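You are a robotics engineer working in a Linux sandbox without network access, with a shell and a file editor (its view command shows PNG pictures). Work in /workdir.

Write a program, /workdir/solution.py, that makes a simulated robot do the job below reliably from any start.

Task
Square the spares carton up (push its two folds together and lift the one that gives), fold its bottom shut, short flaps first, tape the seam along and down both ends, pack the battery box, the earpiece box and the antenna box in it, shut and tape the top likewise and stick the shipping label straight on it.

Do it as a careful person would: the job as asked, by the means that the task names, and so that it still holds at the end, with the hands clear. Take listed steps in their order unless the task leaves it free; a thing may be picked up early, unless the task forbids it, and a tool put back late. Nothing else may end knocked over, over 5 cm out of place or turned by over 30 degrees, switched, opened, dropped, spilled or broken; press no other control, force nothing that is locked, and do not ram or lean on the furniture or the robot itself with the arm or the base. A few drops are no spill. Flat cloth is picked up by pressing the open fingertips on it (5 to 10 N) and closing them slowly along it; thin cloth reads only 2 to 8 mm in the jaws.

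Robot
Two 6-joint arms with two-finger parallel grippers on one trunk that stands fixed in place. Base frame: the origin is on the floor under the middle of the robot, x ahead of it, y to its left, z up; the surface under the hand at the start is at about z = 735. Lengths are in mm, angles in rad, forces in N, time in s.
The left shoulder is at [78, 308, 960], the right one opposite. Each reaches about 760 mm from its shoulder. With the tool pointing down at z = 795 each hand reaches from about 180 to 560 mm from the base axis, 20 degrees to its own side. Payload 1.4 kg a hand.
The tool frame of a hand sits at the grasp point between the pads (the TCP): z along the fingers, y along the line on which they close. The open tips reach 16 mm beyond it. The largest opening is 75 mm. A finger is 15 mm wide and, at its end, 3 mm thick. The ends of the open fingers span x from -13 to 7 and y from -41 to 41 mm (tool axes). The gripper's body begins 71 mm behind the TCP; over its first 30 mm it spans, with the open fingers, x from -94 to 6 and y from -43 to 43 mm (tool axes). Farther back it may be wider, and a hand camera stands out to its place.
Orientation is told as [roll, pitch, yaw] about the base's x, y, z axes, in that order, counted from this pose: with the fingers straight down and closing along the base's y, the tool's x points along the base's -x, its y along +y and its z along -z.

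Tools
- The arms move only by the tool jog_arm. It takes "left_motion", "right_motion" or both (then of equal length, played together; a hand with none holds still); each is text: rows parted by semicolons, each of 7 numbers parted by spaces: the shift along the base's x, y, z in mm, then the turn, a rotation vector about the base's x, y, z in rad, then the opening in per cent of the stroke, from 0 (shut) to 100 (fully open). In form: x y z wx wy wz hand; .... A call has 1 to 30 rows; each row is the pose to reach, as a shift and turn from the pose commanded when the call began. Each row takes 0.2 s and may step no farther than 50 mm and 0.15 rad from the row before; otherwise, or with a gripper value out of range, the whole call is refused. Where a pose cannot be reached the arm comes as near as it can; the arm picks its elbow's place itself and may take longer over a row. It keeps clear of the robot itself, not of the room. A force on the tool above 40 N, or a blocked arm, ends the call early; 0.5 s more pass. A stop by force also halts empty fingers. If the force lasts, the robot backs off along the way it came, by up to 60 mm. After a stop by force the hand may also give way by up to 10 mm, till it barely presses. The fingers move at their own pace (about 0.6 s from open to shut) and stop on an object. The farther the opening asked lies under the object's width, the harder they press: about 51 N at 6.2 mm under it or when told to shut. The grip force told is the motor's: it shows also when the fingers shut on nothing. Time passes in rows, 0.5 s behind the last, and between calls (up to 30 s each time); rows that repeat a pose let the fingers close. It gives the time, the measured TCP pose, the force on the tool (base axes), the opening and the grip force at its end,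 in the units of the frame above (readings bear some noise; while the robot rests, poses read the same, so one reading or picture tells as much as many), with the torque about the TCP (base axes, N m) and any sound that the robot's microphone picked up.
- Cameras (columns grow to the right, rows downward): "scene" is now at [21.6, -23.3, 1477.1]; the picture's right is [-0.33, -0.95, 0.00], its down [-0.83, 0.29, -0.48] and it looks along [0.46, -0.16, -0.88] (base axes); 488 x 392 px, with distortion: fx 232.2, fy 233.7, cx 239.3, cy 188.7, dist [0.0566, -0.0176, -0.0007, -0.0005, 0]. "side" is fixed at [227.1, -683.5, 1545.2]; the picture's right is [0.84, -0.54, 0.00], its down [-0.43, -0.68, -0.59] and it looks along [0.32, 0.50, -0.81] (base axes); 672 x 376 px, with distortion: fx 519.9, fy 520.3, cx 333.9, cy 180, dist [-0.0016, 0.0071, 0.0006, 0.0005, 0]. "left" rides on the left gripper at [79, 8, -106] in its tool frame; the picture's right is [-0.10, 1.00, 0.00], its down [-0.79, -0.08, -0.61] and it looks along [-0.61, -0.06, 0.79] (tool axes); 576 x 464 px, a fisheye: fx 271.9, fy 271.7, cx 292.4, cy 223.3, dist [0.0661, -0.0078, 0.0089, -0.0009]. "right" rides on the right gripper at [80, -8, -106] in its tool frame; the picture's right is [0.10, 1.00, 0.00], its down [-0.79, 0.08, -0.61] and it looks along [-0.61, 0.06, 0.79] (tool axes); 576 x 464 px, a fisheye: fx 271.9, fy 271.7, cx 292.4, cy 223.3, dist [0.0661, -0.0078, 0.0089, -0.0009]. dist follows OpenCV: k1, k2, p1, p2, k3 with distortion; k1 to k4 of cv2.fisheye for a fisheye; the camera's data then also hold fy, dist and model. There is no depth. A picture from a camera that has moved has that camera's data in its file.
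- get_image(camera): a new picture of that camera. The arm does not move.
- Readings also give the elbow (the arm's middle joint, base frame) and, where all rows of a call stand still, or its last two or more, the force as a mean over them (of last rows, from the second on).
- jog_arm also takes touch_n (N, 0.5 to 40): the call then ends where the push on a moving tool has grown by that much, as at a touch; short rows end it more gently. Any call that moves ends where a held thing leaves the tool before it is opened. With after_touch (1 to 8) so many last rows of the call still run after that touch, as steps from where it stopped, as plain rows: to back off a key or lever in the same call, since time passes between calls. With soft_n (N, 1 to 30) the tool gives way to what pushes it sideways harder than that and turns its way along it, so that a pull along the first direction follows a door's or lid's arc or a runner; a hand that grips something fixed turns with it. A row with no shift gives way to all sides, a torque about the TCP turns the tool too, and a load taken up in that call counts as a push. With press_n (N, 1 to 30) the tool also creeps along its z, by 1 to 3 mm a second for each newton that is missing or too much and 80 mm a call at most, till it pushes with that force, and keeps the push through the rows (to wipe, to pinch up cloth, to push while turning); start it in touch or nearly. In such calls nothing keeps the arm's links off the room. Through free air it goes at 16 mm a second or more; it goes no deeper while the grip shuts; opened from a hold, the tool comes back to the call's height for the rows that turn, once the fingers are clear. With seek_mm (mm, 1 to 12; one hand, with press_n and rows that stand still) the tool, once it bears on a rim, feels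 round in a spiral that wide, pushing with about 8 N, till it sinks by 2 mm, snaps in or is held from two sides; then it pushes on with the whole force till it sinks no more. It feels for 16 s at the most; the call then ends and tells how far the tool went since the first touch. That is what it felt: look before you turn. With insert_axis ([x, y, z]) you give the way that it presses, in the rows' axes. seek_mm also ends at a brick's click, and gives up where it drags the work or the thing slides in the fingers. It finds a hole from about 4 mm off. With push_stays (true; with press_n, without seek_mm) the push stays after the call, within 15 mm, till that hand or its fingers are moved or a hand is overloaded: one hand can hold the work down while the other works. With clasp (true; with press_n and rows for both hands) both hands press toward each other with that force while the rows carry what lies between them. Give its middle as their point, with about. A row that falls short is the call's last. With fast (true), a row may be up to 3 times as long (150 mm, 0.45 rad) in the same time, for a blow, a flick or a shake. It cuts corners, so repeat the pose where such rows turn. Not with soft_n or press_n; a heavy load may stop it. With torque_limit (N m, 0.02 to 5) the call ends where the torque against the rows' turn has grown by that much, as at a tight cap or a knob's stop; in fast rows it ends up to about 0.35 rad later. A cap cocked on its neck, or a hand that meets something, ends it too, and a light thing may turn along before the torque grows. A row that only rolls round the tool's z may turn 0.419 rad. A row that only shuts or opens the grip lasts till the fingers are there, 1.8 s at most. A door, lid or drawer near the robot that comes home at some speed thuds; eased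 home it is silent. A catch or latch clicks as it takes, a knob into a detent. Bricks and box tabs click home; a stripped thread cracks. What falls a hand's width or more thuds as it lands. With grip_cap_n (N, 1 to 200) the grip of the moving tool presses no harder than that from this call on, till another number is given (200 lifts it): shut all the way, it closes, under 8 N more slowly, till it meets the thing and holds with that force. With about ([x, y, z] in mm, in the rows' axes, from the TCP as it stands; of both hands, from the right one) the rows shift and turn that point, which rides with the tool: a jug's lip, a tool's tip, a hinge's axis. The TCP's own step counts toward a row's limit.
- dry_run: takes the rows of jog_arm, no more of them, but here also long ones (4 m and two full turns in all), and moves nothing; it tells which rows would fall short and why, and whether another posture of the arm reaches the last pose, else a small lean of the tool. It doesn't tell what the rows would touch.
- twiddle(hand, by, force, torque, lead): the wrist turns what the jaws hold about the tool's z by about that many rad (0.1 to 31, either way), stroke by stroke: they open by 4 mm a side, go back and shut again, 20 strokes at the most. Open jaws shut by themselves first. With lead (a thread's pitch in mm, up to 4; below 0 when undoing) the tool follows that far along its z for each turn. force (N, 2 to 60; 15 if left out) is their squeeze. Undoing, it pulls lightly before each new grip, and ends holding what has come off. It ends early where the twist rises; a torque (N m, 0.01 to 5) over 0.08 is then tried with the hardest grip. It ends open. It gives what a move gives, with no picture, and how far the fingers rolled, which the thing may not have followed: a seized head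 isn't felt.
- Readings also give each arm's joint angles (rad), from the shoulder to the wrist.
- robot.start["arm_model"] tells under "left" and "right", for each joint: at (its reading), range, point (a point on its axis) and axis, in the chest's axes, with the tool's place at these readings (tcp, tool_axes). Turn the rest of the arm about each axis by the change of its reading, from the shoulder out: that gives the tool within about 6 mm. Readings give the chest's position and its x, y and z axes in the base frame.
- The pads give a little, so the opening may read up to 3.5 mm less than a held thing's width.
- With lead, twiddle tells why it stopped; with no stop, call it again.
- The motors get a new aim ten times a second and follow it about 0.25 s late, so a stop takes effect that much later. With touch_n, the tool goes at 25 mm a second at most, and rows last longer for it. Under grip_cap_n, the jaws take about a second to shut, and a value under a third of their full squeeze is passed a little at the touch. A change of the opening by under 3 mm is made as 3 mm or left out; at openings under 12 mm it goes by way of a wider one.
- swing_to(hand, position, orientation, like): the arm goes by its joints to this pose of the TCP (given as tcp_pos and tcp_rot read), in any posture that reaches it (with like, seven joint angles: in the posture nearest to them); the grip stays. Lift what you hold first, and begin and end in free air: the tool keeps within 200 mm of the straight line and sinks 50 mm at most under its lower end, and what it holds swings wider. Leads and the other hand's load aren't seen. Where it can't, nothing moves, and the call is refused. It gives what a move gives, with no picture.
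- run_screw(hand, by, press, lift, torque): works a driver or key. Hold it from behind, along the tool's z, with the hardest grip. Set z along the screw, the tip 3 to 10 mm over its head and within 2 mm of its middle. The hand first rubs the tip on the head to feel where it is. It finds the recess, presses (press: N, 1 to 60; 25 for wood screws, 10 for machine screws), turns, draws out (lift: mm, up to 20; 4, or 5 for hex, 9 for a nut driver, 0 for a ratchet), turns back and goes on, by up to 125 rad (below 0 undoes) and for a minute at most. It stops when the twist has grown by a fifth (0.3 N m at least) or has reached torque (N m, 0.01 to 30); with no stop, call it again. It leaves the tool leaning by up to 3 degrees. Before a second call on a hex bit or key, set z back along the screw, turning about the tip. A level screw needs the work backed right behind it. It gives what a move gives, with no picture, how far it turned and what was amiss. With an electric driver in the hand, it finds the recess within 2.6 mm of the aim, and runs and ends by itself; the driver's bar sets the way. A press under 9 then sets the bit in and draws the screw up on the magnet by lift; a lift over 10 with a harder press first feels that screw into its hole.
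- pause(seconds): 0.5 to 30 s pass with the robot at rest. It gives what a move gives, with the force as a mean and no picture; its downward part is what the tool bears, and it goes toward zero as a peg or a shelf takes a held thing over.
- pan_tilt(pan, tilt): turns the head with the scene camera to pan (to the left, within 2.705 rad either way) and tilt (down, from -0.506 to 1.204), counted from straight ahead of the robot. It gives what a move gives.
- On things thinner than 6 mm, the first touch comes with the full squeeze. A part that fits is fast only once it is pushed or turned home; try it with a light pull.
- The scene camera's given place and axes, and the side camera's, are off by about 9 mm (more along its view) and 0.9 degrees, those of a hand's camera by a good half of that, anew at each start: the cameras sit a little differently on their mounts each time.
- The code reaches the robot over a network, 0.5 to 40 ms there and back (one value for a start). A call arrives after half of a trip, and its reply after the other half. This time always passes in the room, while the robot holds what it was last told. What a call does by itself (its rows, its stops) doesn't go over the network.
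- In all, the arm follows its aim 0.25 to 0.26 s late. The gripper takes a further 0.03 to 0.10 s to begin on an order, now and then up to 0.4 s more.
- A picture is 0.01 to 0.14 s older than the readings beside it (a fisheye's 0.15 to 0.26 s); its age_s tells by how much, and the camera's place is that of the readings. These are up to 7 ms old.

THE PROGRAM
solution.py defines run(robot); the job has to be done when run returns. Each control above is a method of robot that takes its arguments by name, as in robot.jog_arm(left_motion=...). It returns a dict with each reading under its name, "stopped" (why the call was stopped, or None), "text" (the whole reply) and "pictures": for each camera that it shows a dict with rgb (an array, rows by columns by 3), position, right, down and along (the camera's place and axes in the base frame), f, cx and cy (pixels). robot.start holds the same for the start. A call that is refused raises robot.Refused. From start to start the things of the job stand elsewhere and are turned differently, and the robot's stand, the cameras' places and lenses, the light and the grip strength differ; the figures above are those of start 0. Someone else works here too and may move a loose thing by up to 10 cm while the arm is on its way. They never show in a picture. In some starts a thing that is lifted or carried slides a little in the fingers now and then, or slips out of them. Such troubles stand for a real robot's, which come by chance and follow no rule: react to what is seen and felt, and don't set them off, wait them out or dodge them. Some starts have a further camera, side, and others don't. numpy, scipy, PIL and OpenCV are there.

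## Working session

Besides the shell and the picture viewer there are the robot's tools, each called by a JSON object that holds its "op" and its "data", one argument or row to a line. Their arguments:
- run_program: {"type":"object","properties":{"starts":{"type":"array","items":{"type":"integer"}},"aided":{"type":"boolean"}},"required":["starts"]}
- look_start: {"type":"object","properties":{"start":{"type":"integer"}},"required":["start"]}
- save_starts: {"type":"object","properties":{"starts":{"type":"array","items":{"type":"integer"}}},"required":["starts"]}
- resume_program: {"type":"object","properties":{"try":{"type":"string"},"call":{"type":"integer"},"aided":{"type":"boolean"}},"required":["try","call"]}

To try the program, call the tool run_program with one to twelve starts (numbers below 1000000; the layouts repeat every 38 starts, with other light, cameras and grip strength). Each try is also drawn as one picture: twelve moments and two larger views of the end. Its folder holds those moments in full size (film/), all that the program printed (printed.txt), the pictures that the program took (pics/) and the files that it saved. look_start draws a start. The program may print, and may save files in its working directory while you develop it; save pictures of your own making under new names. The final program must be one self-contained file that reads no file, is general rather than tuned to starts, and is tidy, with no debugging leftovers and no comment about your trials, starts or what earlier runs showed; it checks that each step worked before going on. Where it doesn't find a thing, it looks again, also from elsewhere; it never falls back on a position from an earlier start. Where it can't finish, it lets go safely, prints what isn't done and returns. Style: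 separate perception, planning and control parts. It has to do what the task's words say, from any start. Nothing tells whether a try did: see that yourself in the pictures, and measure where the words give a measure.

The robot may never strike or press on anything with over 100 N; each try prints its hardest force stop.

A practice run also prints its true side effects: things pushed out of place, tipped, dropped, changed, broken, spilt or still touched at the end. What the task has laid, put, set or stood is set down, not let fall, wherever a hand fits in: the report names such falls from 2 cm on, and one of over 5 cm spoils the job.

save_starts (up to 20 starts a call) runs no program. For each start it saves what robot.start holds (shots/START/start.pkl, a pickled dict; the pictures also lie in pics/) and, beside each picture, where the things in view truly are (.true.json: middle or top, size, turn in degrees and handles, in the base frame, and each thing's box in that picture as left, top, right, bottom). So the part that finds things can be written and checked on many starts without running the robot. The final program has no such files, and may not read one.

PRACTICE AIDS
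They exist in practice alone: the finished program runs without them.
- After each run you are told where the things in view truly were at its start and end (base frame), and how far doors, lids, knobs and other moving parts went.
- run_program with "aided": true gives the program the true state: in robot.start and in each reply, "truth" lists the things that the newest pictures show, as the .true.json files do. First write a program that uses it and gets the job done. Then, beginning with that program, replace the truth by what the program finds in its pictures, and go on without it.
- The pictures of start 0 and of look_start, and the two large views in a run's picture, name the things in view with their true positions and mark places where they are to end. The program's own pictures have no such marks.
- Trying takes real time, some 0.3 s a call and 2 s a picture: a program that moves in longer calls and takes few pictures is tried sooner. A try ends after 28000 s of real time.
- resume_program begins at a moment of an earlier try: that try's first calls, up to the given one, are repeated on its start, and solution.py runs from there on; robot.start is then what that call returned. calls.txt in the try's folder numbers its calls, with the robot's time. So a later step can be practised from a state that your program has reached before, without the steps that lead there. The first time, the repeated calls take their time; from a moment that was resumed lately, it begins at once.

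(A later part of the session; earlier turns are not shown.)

```bash
cd /workdir; wc -l dev/*.py; cat solution.py
```

```text
   57 dev/cam.py
    7 dev/crop.py
  136 dev/ctl.py
   58 dev/dbg.py
   44 dev/fake.py
   18 dev/grip.py
   14 dev/gunx.py
  184 dev/job.py
   18 dev/k0.py
   74 dev/kin.py
   10 dev/lay.py
   16 dev/mont.py
  168 dev/plan.py
   40 dev/roll.py
   25 dev/s1.py
   10 dev/s2.py
   20 dev/s3.py
   27 dev/s4.py
   36 dev/s5.py
   37 dev/s6.py
   23 dev/s7.py
   12 dev/s8.py
    9 dev/s9.py
   14 dev/stiff.py
    8 dev/t1.py
   30 dev/tape.py
   31 dev/vik.py
   26 dev/vu.py
 1152 total
import sys,os
sys.path.insert(0,'/workdir/dev')
from roll import *
def run(robot):
    robot=Spy(robot); B=Body(robot); restore(B,'056',306); watch(B)
    S=Stand(419,-157,920,d(-74)); A={h:B.aim[h] for h in HANDS}
    def tips(tag):
        B.look('scene')
        if os.environ.get('FAKE'): return
        c,R=truth_carton(robot); T=truth_stand(robot)
        log(tag,c,'%.1f'%np.degrees(np.arctan2(T.a[1],T.a[0])),'%.0f'%np.degrees(np.arctan2(-R[2,1],R[2,2])),*[x for h in HANDS for x in(T.R.T@(tip_of(B,h)-T.o),T.R.T@B.force(h))])
    def go(n,z,f=7,grip=0):
        B.go(**{h:Aim(A[h].p+n*S.b+z*EZ,A[h].R,grip,SG[h]*f*S.a) for h in HANDS},step=10); tips((n,z,f))
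    tips('start')
    for n,z in((10,15),(20,30),(10,15),(0,0),(20,0),(40,0),(20,0),(0,0),(10,15),(20,30),(0,0),(0,-15),(0,-30),(0,0),(-15,0),(-30,0),(-45,0),(-30,0),(-15,15)): go(n,z)
```

```bash
cd /workdir/dev; cat kin.py cam.py plan.py
```

```text
import numpy as np
from scipy.spatial.transform import Rotation as Rot

EX, EY, EZ = np.eye(3)
DOWN = np.diag([-1.0, 1.0, -1.0])          # tool axes with the fingers straight down
AHEAD = np.array([[0, 0, 1.0], [0, 1, 0], [-1, 0, 0]])
BASE = {'left': np.array([60.0, 300.0, 960.0]), 'right': np.array([60.0, -300.0, 960.0])}
LIMIT_LO = np.array([-2.58, -1.535, -1.535, -1.535, -1.535, -2.059])
LIMIT_HI = np.array([2.58, 2.059, 1.483, 1.535, 1.535, 2.059])
UPPER, FORE, FORE_BEND = 264.0, np.hypot(245, 60), np.arctan2(60, 245)

def vec(*a): return np.array(a, float)
def unit(v): return np.asarray(v, float) / np.linalg.norm(v)
def rot(axis, angle): return Rot.from_rotvec(unit(axis) * angle).as_matrix()
def rx(a): return rot(EX, a)
def ry(a): return rot(EY, a)
def rz(a): return rot(EZ, a)
def rotvec(R): return Rot.from_matrix(R).as_rotvec()
def from_rpy(rpy): return Rot.from_euler('xyz', rpy).as_matrix() @ DOWN
def to_rpy(R): return Rot.from_matrix(R @ DOWN).as_euler('xyz')

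def frame(z, x):
    z = unit(z); x = unit(x - z * (np.asarray(x) @ z))
    return np.column_stack([x, np.cross(z, x), z])

def joints_of(hand, q):
    s = 1 if hand == 'right' else -1
    return vec(s * q[0], q[1], q[3] - np.pi / 2, q[4], s * (q[5] - np.pi / 2), s * q[6])

def readings_of(hand, a):
    s = 1 if hand == 'right' else -1
    return [s * a[0], a[1], 0.0, a[2] + np.pi / 2, a[3], s * a[4] + np.pi / 2, s * a[5]]

def chain(hand, a):
    R = rz(a[0]); pts = [BASE[hand] + R @ vec(20, 0, 0)]
    for turn, link in ((ry(a[1]), (0, 0, 264)), (ry(a[2]), (245, 0, 60)), (ry(a[3]), (74, 0, 0)),
                       (rz(-a[4]) @ rx(a[5]), (166.3, 0, -44))):
        R = R @ turn
        pts.append(pts[-1] + R @ vec(*link))
    return pts, R @ AHEAD

def fk(hand, a):
    pts, R = chain(hand, a)
    return pts[-1], R

def ik(hand, p, R):
    """Joint angles and the least margin to a limit in rad (below 0: out of reach)."""
    w = p - 166.3 * R[:, 2] - 44 * R[:, 0] - BASE[hand]
    a0 = np.arctan2(w[1], w[0])
    M = rz(-a0) @ R @ AHEAD.T
    a4 = -np.arcsin(np.clip(M[1, 0], -1, 1))
    pitch = np.arctan2(-M[2, 0], M[0, 0])
    a5 = np.arctan2(-M[1, 2], M[1, 1])
    r = np.hypot(w[0], w[1]) - 20 - 74 * np.cos(pitch)
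    h = w[2] + 74 * np.sin(pitch)
    d = np.hypot(r, h)
    c = (d * d - UPPER ** 2 - FORE ** 2) / (2 * UPPER * FORE)
    bend = np.arccos(np.clip(c, -1, 1))
    a1 = np.arctan2(r, h) - np.arctan2(FORE * np.sin(bend), UPPER + FORE * np.cos(bend))
    a2 = bend - np.pi / 2 + FORE_BEND
    a = vec(a0, a1, a2, pitch - a1 - a2, a4, a5)
    margin = min((a - LIMIT_LO).min(), (LIMIT_HI - a).min(), (UPPER + FORE - 8 - d) / 100)
    return a, margin

def jacobian(hand, a):
    """6 x 6: shift of the TCP in mm and turn in rad for a unit turn of each joint."""
    pts, _ = chain(hand, a)
    R1 = rz(a[0]); R4 = R1 @ ry(a[1] + a[2] + a[3])
    axes = [EZ, R1 @ EY, R1 @ EY, R1 @ EY, -R4 @ EZ, R4 @ rz(-a[4]) @ EX]
    at = [BASE[hand], pts[0], pts[1], pts[2], pts[3], pts[3]]
    return np.column_stack([np.r_[np.cross(z, pts[-1] - o), z] for z, o in zip(axes, at)])

def between(a, b, share):
    return a[0] + (b[0] - a[0]) * share, Rot.from_rotvec(rotvec(b[1] @ a[1].T) * share).as_matrix() @ a[1]
import numpy as np, cv2
from kin import *

class View:
    """One picture with its camera: maps between pixels and the base frame."""
    def __init__(self, pic):
        self.rgb = pic.get('rgb')
        self.pos = np.array(pic['position'], float)
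        u, _, vt = np.linalg.svd(np.column_stack([pic['right'], pic['down'], pic['along']]))
        self.R = u @ vt
        self.f = vec(pic['f'], pic.get('fy', pic['f']))
        self.c = vec(pic['cx'], pic['cy'])
        self.dist = np.array(pic.get('dist', np.zeros(5)), float)
        self.fisheye = pic.get('model') == 'fisheye'

    def project(self, pts):
        pts = np.asarray(pts, float)
        q = (pts.reshape(-1, 3) - self.pos) @ self.R
        k = self.dist
        if self.fisheye:
            r = np.hypot(q[:, 0], q[:, 1]) + 1e-9
            t = np.minimum(np.arctan2(r, q[:, 2]), 1.7)
            t2 = t * t
            xy = q[:, :2] * (t * (1 + t2 * (k[0] + t2 * (k[1] + t2 * (k[2] + t2 * k[3])))) / r)[:, None]
        else:
            xy = q[:, :2] / np.maximum(q[:, 2:], 1e-3)
            x, y = xy.T
            r2 = np.minimum(x * x + y * y, 3.5)
            g = 1 + r2 * (k[0] + r2 * (k[1] + r2 * k[4]))
            xy = np.column_stack([x * g + 2 * k[2] * x * y + k[3] * (r2 + 2 * x * x),
                                  y * g + k[2] * (r2 + 2 * y * y) + 2 * k[3] * x * y])
        return (xy * self.f + self.c).reshape(pts.shape[:-1] + (2,))

    def rays(self, px):
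        px = np.asarray(px, float)
        xy = (px.reshape(-1, 2) - self.c) / self.f
        k = self.dist
        if self.fisheye:
            d = np.hypot(*xy.T) + 1e-9
            t = d.copy()
            for _ in range(12):
                t2 = t * t
                t = d / (1 + t2 * (k[0] + t2 * (k[1] + t2 * (k[2] + t2 * k[3]))))
            q = np.column_stack([xy * (np.sin(t) / d)[:, None], np.cos(t)])
        else:
            xy = cv2.undistortPoints(xy[:, None], np.eye(3), k)[:, 0]
            q = np.column_stack([xy, np.ones(len(xy))])
            q /= np.linalg.norm(q, axis=1)[:, None]
        return (q @ self.R.T).reshape(px.shape[:-1] + (3,))

    def on_plane(self, px, z, normal=EZ):
        d = self.rays(px)
        return self.pos + d * ((z - self.pos @ normal) / (d @ normal))[..., None]

    def sample(self, pts, image=None):
        px = self.project(pts).astype(np.float32)
        return cv2.remap(self.rgb if image is None else image, px[..., 0], px[..., 1], cv2.INTER_LINEAR)
import numpy as np
from kin import *

def turns(axis, angle):
    """Rotation matrices about a coordinate axis for an array of angles."""
    angle = np.asarray(angle, float)
    R = np.zeros(angle.shape + (3, 3))
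    i, j = (axis + 1) % 3, (axis + 2) % 3
    R[..., axis, axis] = 1
    R[..., i, i] = R[..., j, j] = np.cos(angle)
    R[..., j, i] = np.sin(angle)
    R[..., i, j] = -np.sin(angle)
    return R

def links(hand, a):
    """Shoulder, elbow, start of the forearm, wrist and TCP, and the tool's axes, for joint angles (..., 6)."""
    R = turns(2, a[..., 0])
    shoulder = BASE[hand] + R @ vec(20, 0, 0)
    R = R @ turns(1, a[..., 1])
    elbow = shoulder + R @ vec(0, 0, 264)
    R = R @ turns(1, a[..., 2])
    fore, wrist = elbow + R @ vec(40, 0, 55), elbow + R @ vec(245, 0, 60)
    R = R @ turns(1, a[..., 3])
    hub = wrist + R @ vec(74, 0, 0)
    R = R @ turns(2, -a[..., 4]) @ turns(0, a[..., 5])
    return shoulder, elbow, fore, wrist, hub + R @ vec(166.3, 0, -44), R @ AHEAD

def solve(hand, p, R):
    """Joint angles for poses (..., 3), (..., 3, 3), and the least margin to a limit in rad."""
    w = p - 166.3 * R[..., 2] - 44 * R[..., 0] - BASE[hand]
    a0 = np.arctan2(w[..., 1], w[..., 0])
    M = turns(2, -a0) @ R @ AHEAD.T
    pitch = np.arctan2(-M[..., 2, 0], M[..., 0, 0])
    r, h = np.hypot(w[..., 0], w[..., 1]) - 20 - 74 * np.cos(pitch), w[..., 2] + 74 * np.sin(pitch)
    d = np.hypot(r, h)
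    bend = np.arccos(np.clip((d * d - UPPER ** 2 - FORE ** 2) / (2 * UPPER * FORE), -1, 1))
    a1 = np.arctan2(r, h) - np.arctan2(FORE * np.sin(bend), UPPER + FORE * np.cos(bend))
    a2 = bend - np.pi / 2 + FORE_BEND
    a = np.stack([a0, a1, a2, pitch - a1 - a2, -np.arcsin(np.clip(M[..., 1, 0], -1, 1)),
                  np.arctan2(-M[..., 1, 2], M[..., 1, 1])], -1)
    return a, np.minimum(np.minimum(a - LIMIT_LO, LIMIT_HI - a).min(-1), (UPPER + FORE - 8 - d) / 100)

HAND_BALLS = np.array([(-44, 0, -200, 42), (-44, 0, -150, 42), (-66, 0, -92, 42), (-26, 0, -92, 42),
                       (79, 0, -106, 20), (35, 0, -125, 14)], float)
FINGER_BALLS = np.array([(-3, 2, 9, 8), (-8, 5, -8, 13), (-18, 9, -32, 20), (-34, 12, -58, 26)], float)

def tool_balls(opening, held=None):
    """Balls (x, y, z, radius in tool axes) that cover the hand and what it holds."""
    finger = FINGER_BALLS + vec(0, opening / 2, 0, 0)
    return np.vstack([HAND_BALLS, finger, finger * vec(1, -1, 1, 1)] + ([] if held is None else [held]))

def arm_balls(hand, a, tool):
    shoulder, elbow, fore, wrist, p, R = links(hand, a)
    arm = [shoulder + (elbow - shoulder) * k for k in (0.3, 0.55, 0.8, 1)] + [fore + (wrist - fore) * k for k in (0, 0.25, 0.5, 0.75, 1)]
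    at = np.concatenate([np.stack(arm, -2), p[..., None, :] + tool[:, :3] @ np.swapaxes(R, -1, -2)], -2)
    return at, np.r_[[40] * 4, [37] * 4, 40, tool[:, 3]]

class Block:
    """A box in the room: its middle, its axes and its half sizes."""
    def __init__(self, middle, R, half):
        self.middle, self.R, self.half = np.array(middle, float), R, np.array(half, float)
    def gap(self, pts):
        d = np.abs((pts - self.middle) @ self.R) - self.half
        return np.linalg.norm(np.maximum(d, 0), axis=-1) + np.minimum(d.max(-1), 0)

class Balls:
    def __init__(self, at, radii):
        self.at, self.radii = at, radii
    def gap(self, pts):
        d2 = (pts * pts).sum(-1)[..., None] - 2 * pts @ self.at.T + (self.at * self.at).sum(-1)
        return (np.sqrt(np.maximum(d2, 0)) - self.radii).min(-1)

PLATFORM = Block((-32, 0, 593), np.eye(3), (200, 390, 300))
MAST = Block((0, 0, 1250), np.eye(3), (50, 50, 350))

def clearance(hand, a, tool, obstacles):
    """The least distance between the arm and the room, or its own hand and upper arm."""
    at, radii = arm_balls(hand, a, tool)
    gaps = [(o.gap(at) - radii).min(-1) for o in obstacles]
    gaps.append((PLATFORM.gap(at[..., 4:, :]) - radii[4:] - 5).min(-1))
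    gaps.append((MAST.gap(at) - radii).min(-1))
    own = np.linalg.norm(at[..., :3, None, :] - at[..., None, 10:, :], axis=-1) - 40 - radii[10:]
    foot = np.linalg.norm(at[..., 9:, :] - BASE[hand], axis=-1) - 60 - radii[9:]
    return np.min(gaps + [own.min((-1, -2)), foot.min(-1)], 0)

def route(hand, start, goal, tool, obstacles, margin=25.0, level=None):
    """A short way through joint space that keeps clear; near its ends it may be as close as they are."""
    rng = np.random.default_rng(0)
    ends = np.array([start, goal])
    end_gap = clearance(hand, ends, tool, obstacles) - 3
    end_at = links(hand, ends)[4]

    def rate(ways, steps):
        share = np.linspace(0, 1, steps)[:, None]
        a = (ways[:, :-1, None] * (1 - share) + ways[:, 1:, None] * share).reshape(len(ways), -1, 6)
        p = links(hand, a)[4]
        need = np.minimum(margin, (end_gap + 0.25 * np.linalg.norm(p[..., None, :] - end_at, axis=-1)).min(-1))
        short = np.maximum(need - clearance(hand, a, tool, obstacles), 0).max(-1)
        length = np.linalg.norm(np.diff(p, axis=1), axis=-1).sum(-1) + 150 * np.linalg.norm(np.diff(a, axis=1), axis=-1).sum(-1)
        return short, length + 300 * short

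    way = start + (goal - start) * np.linspace(0, 1, 5)[:, None]
    short, cost = rate(way[None], 12)
    if short[0] == 0:
        return ends
    for spread in (0.5, 0.5, 0.35, 0.25, 0.15, 0.1, 0.06, 0.6, 0.6, 0.4, 0.4, 0.25, 0.15, 0.1, 0.05):
        ways = np.repeat(way[None], 100, 0)
        ways[1:, 1:-1] += spread * (0.6 * rng.normal(size=(99, 1, 6)) + 0.5 * rng.normal(size=(99, 3, 6))) * vec(0.6, 0.7, 0.7, 1, 1, 1)
        ways[:, 1:-1] = np.clip(ways[:, 1:-1], LIMIT_LO + vec(0.1, 0.1, 0.4, 0.1, 0.2, 0.1), LIMIT_HI - vec(0.1, 0.1, 0.1, 0.1, 0.2, 0.1))
        short, cost = rate(ways, 8)
        way, short = ways[cost.argmin()], short[cost.argmin()]
        if short < 2 and spread < 0.07:
            break
    return way if short < 0.5 * margin else None

def attitudes(tilts=range(0, 81, 10), headings=range(0, 360, 15), rolls=range(0, 360, 30)):
    """Tool axes (n, 3, 3): tilted from straight down toward a heading, then rolled; all in degrees."""
    grid = np.radians([(t, h, r) for t in tilts for h in (headings if t else [0]) for r in rolls])
    return turns(2, grid[:, 1]) @ turns(1, -grid[:, 0]) @ DOWN @ turns(2, grid[:, 2])

def ease(hand, p, R, tool, obstacles):
    """How well each of n ways (p: n, m, 3; R: n, m, 3, 3) suits an arm: 1 is roomy, below 0 impossible."""
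    a, margin = solve(hand, p, R)
    score = np.minimum(margin.min(-1) / 0.4, 1.5)
    if a.shape[1] > 1:
        score[np.abs(np.diff(a, axis=1)).max((1, 2)) > 1.6] = -1
    good = score > 0
    if good.any():
        room = np.minimum(clearance(hand, a[good], tool, obstacles).min(-1) / 30, 1.5)
        score[good] = np.minimum(score[good], room) + 0.1 * np.maximum(score[good], room) * (room > 0)
    return score

def best_attitude(hand, tips, tool, obstacles, choices=None):
    """The fixed tool axes with which the fingertips best pass through these points."""
    R = (attitudes() if choices is None else choices)[:, None]
    p = np.asarray(tips)[None] - 16 * R[..., 2]
    score = ease(hand, p, np.broadcast_to(R, p.shape + (3,)), tool, obstacles)
    return R[score.argmax(), 0], score.max()

def sweep(hand, tips, R, tool):
    """The room that an arm takes while its fingertips pass through these points."""
    at, radii = arm_balls(hand, solve(hand, tips - 16 * R[:, 2], np.broadcast_to(R, tips.shape + (3,)))[0], tool)
    return Balls(at.reshape(-1, 3), np.tile(radii, len(tips)))

def best_pair(first, ways, tools, obstacles, tries=6):
    """Tool axes for both hands; ways: hand -> choices of fingertip paths. Gives hand -> (path, axes), and their ease."""
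    second = 'left' if first == 'right' else 'right'
    R = attitudes()
    ranked = {}
    for hand in (first, second):
        tips = np.array(ways[hand])[:, None]
        p = (tips - 16 * R[None, :, None, :, 2]).reshape((-1,) + tips.shape[2:])
        axes = np.broadcast_to(np.tile(R, (len(tips), 1, 1))[:, None], p.shape + (3,))
        score = ease(hand, p, axes, tools[hand], obstacles)
        order = np.argsort(-score)[:400]
        ranked[hand] = p[order], axes[order], score[order]
    best = -9, None
    (p1, R1, s1), (p2, R2, s2) = ranked[first], ranked[second]
    at, radii = arm_balls(second, solve(second, p2, R2)[0], tools[second])
    for i in range(0, 400, 8):
        if s1[i] > best[0]:
            tips = p1[i] + 16 * R1[i, 0, :, 2]
            room = (sweep(first, tips, R1[i, 0], tools[first]).gap(at) - radii).min((1, 2))
            score = np.minimum(np.minimum(s2, s1[i]), room / 40) + 0.02 * s2
            j = score.argmax()
            if score[j] > best[0]:
                best = score[j], {first: (tips, R1[i, 0]), second: (p2[j] + 16 * R2[j, 0, :, 2], R2[j, 0])}
    return best[1], best[0]
```

```bash
cd /workdir/dev; cat ctl.py dbg.py
```

```text
import numpy as np
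from kin import *
from cam import View
from plan import *

HANDS = ('left', 'right')
STIFFNESS = vec(80, 80, 80, 10, 10, 10) * 1000.0     # N mm / rad
NONE = np.zeros(3)

class Aim:
    """Where a hand is to be (p, R), its opening, and the force it is to exert there."""
    def __init__(self, p=None, R=None, grip=None, push=None):
        self.p, self.R, self.grip, self.push = p, R, grip, push
    def after(self, last):
        return Aim(*(getattr(last, k) if getattr(self, k) is None else getattr(self, k) for k in ('p', 'R', 'grip', 'push')))

class Body:
    def __init__(self, robot):
        self.robot = robot
        self.state = robot.start
        self.cmd = {h: self.pose(h) for h in HANDS}
        self.aim = {h: Aim(*self.pose(h), min(100.0, self.state[h + '_width'] / 0.749), NONE) for h in HANDS}
        self.load = {h: (0.0, NONE) for h in HANDS}       # weight in N and its middle in tool axes
        self.held = {h: None for h in HANDS}
        self.room = {'table': [Block((700, 0, 700), np.eye(3), (500, 1200, 35))]}
        self.trim = {h: np.zeros(6) for h in HANDS}
        self.point = {h: NONE for h in HANDS}             # where the push acts, in tool axes

    def pose(self, hand):
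        return np.array(self.state[hand + '_tcp_pos'], float), from_rpy(self.state[hand + '_tcp_rot'])
    def width(self, hand): return self.state[hand + '_width']
    def joints(self, hand): return ik(hand, *self.pose(hand))[0]

    def wrench(self, hand):
        """What the hand exerts, from how far its joints are bent off their aim."""
        a = self.joints(hand)
        torque = STIFFNESS * (ik(hand, *self.cmd[hand])[0] - a)
        return np.linalg.solve(jacobian(hand, a).T, torque)

    def force(self, hand):
        a = self.joints(hand)
        weight, middle = self.load[hand]
        J = jacobian(hand, a)
        torque = STIFFNESS * (ik(hand, *self.cmd[hand])[0] - a) - J.T @ np.r_[weight * EZ, np.cross(self.pose(hand)[1] @ middle, weight * EZ)]
        w = vec(1, 1, 1, 6, 6, 6)
        at = J[:3] + np.cross(J[3:].T, self.pose(hand)[1] @ self.point[hand]).T
        return np.linalg.lstsq(at.T * w[:, None], torque * w, rcond=None)[0]

    def look(self, camera):
        return View(self.robot.get_image(camera=camera)['pictures'][camera])

    def command(self, hand, aim):
        a, margin = ik(hand, aim.p, aim.R)
        if margin < -0.003:
            raise RuntimeError('%s out of reach %s %s %.2f' % (hand, aim.p, np.degrees(a), margin))
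        weight, middle = self.load[hand]
        wrench = np.r_[aim.push + weight * EZ, np.cross(aim.R @ middle, weight * EZ) + np.cross(aim.R @ self.point[hand], aim.push)]
        a = a + jacobian(hand, a).T @ wrench / STIFFNESS + self.trim[hand]
        return fk(hand, np.clip(a, LIMIT_LO + vec(0, 0, 0.25, 0, 0, 0) + 0.01, LIMIT_HI - 0.01))

    def play(self, aims, **options):
        """aims: hand -> list of Aim, one for each 0.2 s; long steps are split."""
        n = max(len(r) for r in aims.values())
        rows = {h: [] for h in aims}
        last = {h: self.cmd[h] for h in aims}
        for i in range(n):
            now = {h: r[min(i, len(r) - 1)] for h, r in aims.items()}
            goal = {h: self.command(h, now[h]) for h in aims}
            parts = 1 + int(max(max(np.linalg.norm(goal[h][0] - last[h][0]) / 48,
                                    np.linalg.norm(rotvec(goal[h][1] @ last[h][1].T)) / 0.145) for h in aims))
            for h in aims:
                rows[h] += [(*between(last[h], goal[h], k / parts), now[h]) for k in range(1, parts + 1)]
            last = goal
        for i in range(0, len(rows[h]), 30):
            args = {}
            for h, r in rows.items():
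                p0, R0 = self.cmd[h]
                args[h + '_motion'] = '; '.join('%.2f %.2f %.2f %.4f %.4f %.4f %.1f' % (
                    *(p - p0), *rotvec(R @ R0.T), aim.grip) for p, R, aim in r[i:i + 30])
            self.state = self.robot.jog_arm(**args, **options)
            cut = self.state['stopped'] or any('out of reach' in k for k in self.state)
            for h, r in rows.items():
                p, R, aim = r[i:i + 30][-1]
                self.cmd[h] = self.pose(h) if cut else (p, R)
                self.aim[h] = Aim(*self.pose(h), aim.grip, NONE) if cut else aim
            if cut:
                if not self.state['stopped']: raise RuntimeError('out of reach')
                return False
        return True

    def go(self, left=None, right=None, step=35.0, turn=0.13, ramp=4.0, **options):
        """Straight moves through lists of Aim; the two hands' lists run in step."""
        ways = {h: [w] if isinstance(w, Aim) else list(w) for h, w in zip(HANDS, (left, right)) if w is not None}
        last = {h: self.aim[h] for h in ways}
        rows = {h: [] for h in ways}
        for i in range(max(len(w) for w in ways.values())):
            goal = {h: w[min(i, len(w) - 1)].after(last[h]) for h, w in ways.items()}
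            n = 1 + int(0.999 * max(max(np.linalg.norm(goal[h].p - last[h].p) / step,
                                        np.linalg.norm(rotvec(goal[h].R @ last[h].R.T)) / turn,
                                        np.linalg.norm(goal[h].push - last[h].push) / ramp) for h in ways))
            for h in ways:
                a, b = last[h], goal[h]
                rows[h] += [Aim(*between((a.p, a.R), (b.p, b.R), k / n), b.grip, a.push + (b.push - a.push) * k / n)
                            for k in range(1, n + 1)]
            last = goal
        return self.play(rows, **options)

    def balls(self, hand, grip=None):
        return tool_balls(0.75 * (self.aim[hand].grip if grip is None else grip), self.held[hand])

    def around(self, hand, without=()):
        """All that this arm has to keep clear of."""
        other = HANDS[hand == 'left']
        things = [b for name, blocks in self.room.items() if name not in without for b in blocks]
        at, radii = arm_balls(other, self.joints(other), self.balls(other))
        return things + [Balls(at, radii + 15)]

    def travel(self, hand, goal, step=45.0, turn=0.14, margin=25.0):
        """Takes a hand through free air to an Aim, round what stands in the way."""
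        last = self.aim[hand]
        goal = goal.after(last)
        self.command(hand, goal)
        way = route(hand, ik(hand, last.p, last.R)[0], ik(hand, goal.p, goal.R)[0],
                    self.balls(hand, max(last.grip, goal.grip)), self.around(hand), margin)
        if way is None:
            raise RuntimeError('no free way for the %s arm' % hand)
        fine = np.vstack([np.linspace(a, b, 60) for a, b in zip(way, way[1:])])
        p, R = links(hand, fine)[4:]
        used = np.r_[0, np.cumsum(np.maximum(np.linalg.norm(np.diff(p, axis=0), axis=1) / step,
                                             np.linalg.norm(np.diff(R, axis=0), axis=(1, 2)) / 1.414 / turn))]
        marks = np.linspace(0, used[-1], int(used[-1]) + 2)[1:]
        joints = np.column_stack([np.interp(marks, used, f) for f in fine.T])
        return self.play({hand: [Aim(*fk(hand, a), goal.grip, NONE) for a in joints]})

    def jaws(self, left=None, right=None, **options):
        return self.go(*(None if g is None else Aim(grip=g) for g in (left, right)), **options)
import pickle,os,sys,json,time,traceback,numpy as np
np.set_printoptions(precision=1,suppress=True,linewidth=200)
_f=None
def log(*a):
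    global _f
    if _f is None: _f=open('log.txt','a')
    print(*a,file=_f,flush=True)
class Spy:
    """dev wrapper: logs every call"""
    def __init__(s,robot):
        s._r=robot; s.start=robot.start; s.Refused=robot.Refused; s.n=0; s.truth={}; s.hist=open('hist.pkl','ab'); s.last=robot.start
        s._t(robot.start); s.t0=time.time()
    def _t(s,r):
        for t in r.get('truth') or []: s.truth[t['name']]=t
    def __getattr__(s,name):
        f=getattr(s._r,name)
        def g(**kw):
            s.n+=1
            try: r=f(**kw)
            except s.Refused as e:
                log('#%d %s REFUSED %s'%(s.n,name,e)); raise
            s._t(r)
            if r.get('truth'): s.last=r
            pickle.dump((s.n,name,kw,{k:v for k,v in r.items() if k!='pictures'}),s.hist); s.hist.flush()
            if name!='get_image':
                hs=[h for h in('left','right') if h+'_motion' in kw or kw.get('hand')==h]
                o={k:v for k,v in kw.items() if 'motion' not in k}
                known=('stopped','text','t','truth','pictures','chest position','chest axes','head pan, tilt')
                ex={k:v for k,v in r.items() if k not in known and not any(k==h+x for h in('left','right') for x in('_tcp_pos','_tcp_rot','_wrist_force','_torque','_width','_grip_force','_joint angles','_elbow','_mean force'," joints allow a turn about the tool's z of"))}
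                log('#%d t%.0f'%(s.n,r.get('t',0)),name if name!='jog_arm' else '',o or '',*['%s %s F%s w%.1f'%(h[0].upper(),np.array(r[h+'_tcp_pos']).round().astype(int),np.array(r[h+'_wrist_force']).round().astype(int),r[h+'_width']) for h in hs if h+'_tcp_pos' in r],'STOP '+str(r['stopped']) if r.get('stopped') else '',ex or '')
            else: log('#%d pic %s'%(s.n,kw['camera']))
            return r
        return g
    def carton(s,tag=''):
        T=s.truth
        log(tag,'CARTON',{k.replace('spares carton','').replace(' flap','').strip():(t.get('now') if 'now' in t else (t.get('centre',t.get('top')),t.get('yaw'),t.get('tilt'))) for k,t in T.items() if 'carton' in k})
    def brief(s,tag=''):
        T=s.truth; g=lambda k:T.get('spares carton '+k,{}).get('now','?')
        c=T.get('spares carton',{})
        log('   ',tag,'carton',c.get('centre'),c.get('yaw'),c.get('tilt'),'wall',g('left wall'),g('right wall'),'bot LRFB',[g(k+' bottom flap') for k in('left','right','front','back')],'top',[g(k+' top flap') for k in('left','right','front','back')])
def keep(B,extra=None):
    """remember the controller state after this call, for resume"""
    pickle.dump((B.robot.n,np.array(B.state['left_tcp_pos']+B.state['right_tcp_pos']),B.state['t'],{k:v for k,v in B.__dict__.items() if k not in('robot','state')},B.robot.truth,extra),open('keep.pkl','ab'))
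def restore(B,run,call):
    import glob
    f=open(glob.glob('/workdir/runs/'+run+'*')[0]+'/keep.pkl','rb'); got=None
    while True:
        try: k=pickle.load(f)
        except EOFError: break
        if k[0]<=call: got=k
    B.__dict__.update(got[3]); B.robot.truth={**got[4],**B.robot.truth}; B.robot.n=call
    if 'left_tcp_pos' in B.state: log('restore err',np.abs(got[1]-np.array(B.state['left_tcp_pos']+B.state['right_tcp_pos'])).max())
    return got[5]
def watch(B):
    old=B.play
    def play(*a,**k):
        r=old(*a,**k); d=B.__dict__.pop('play'); keep(B); B.play=d; return r
    B.play=play
```

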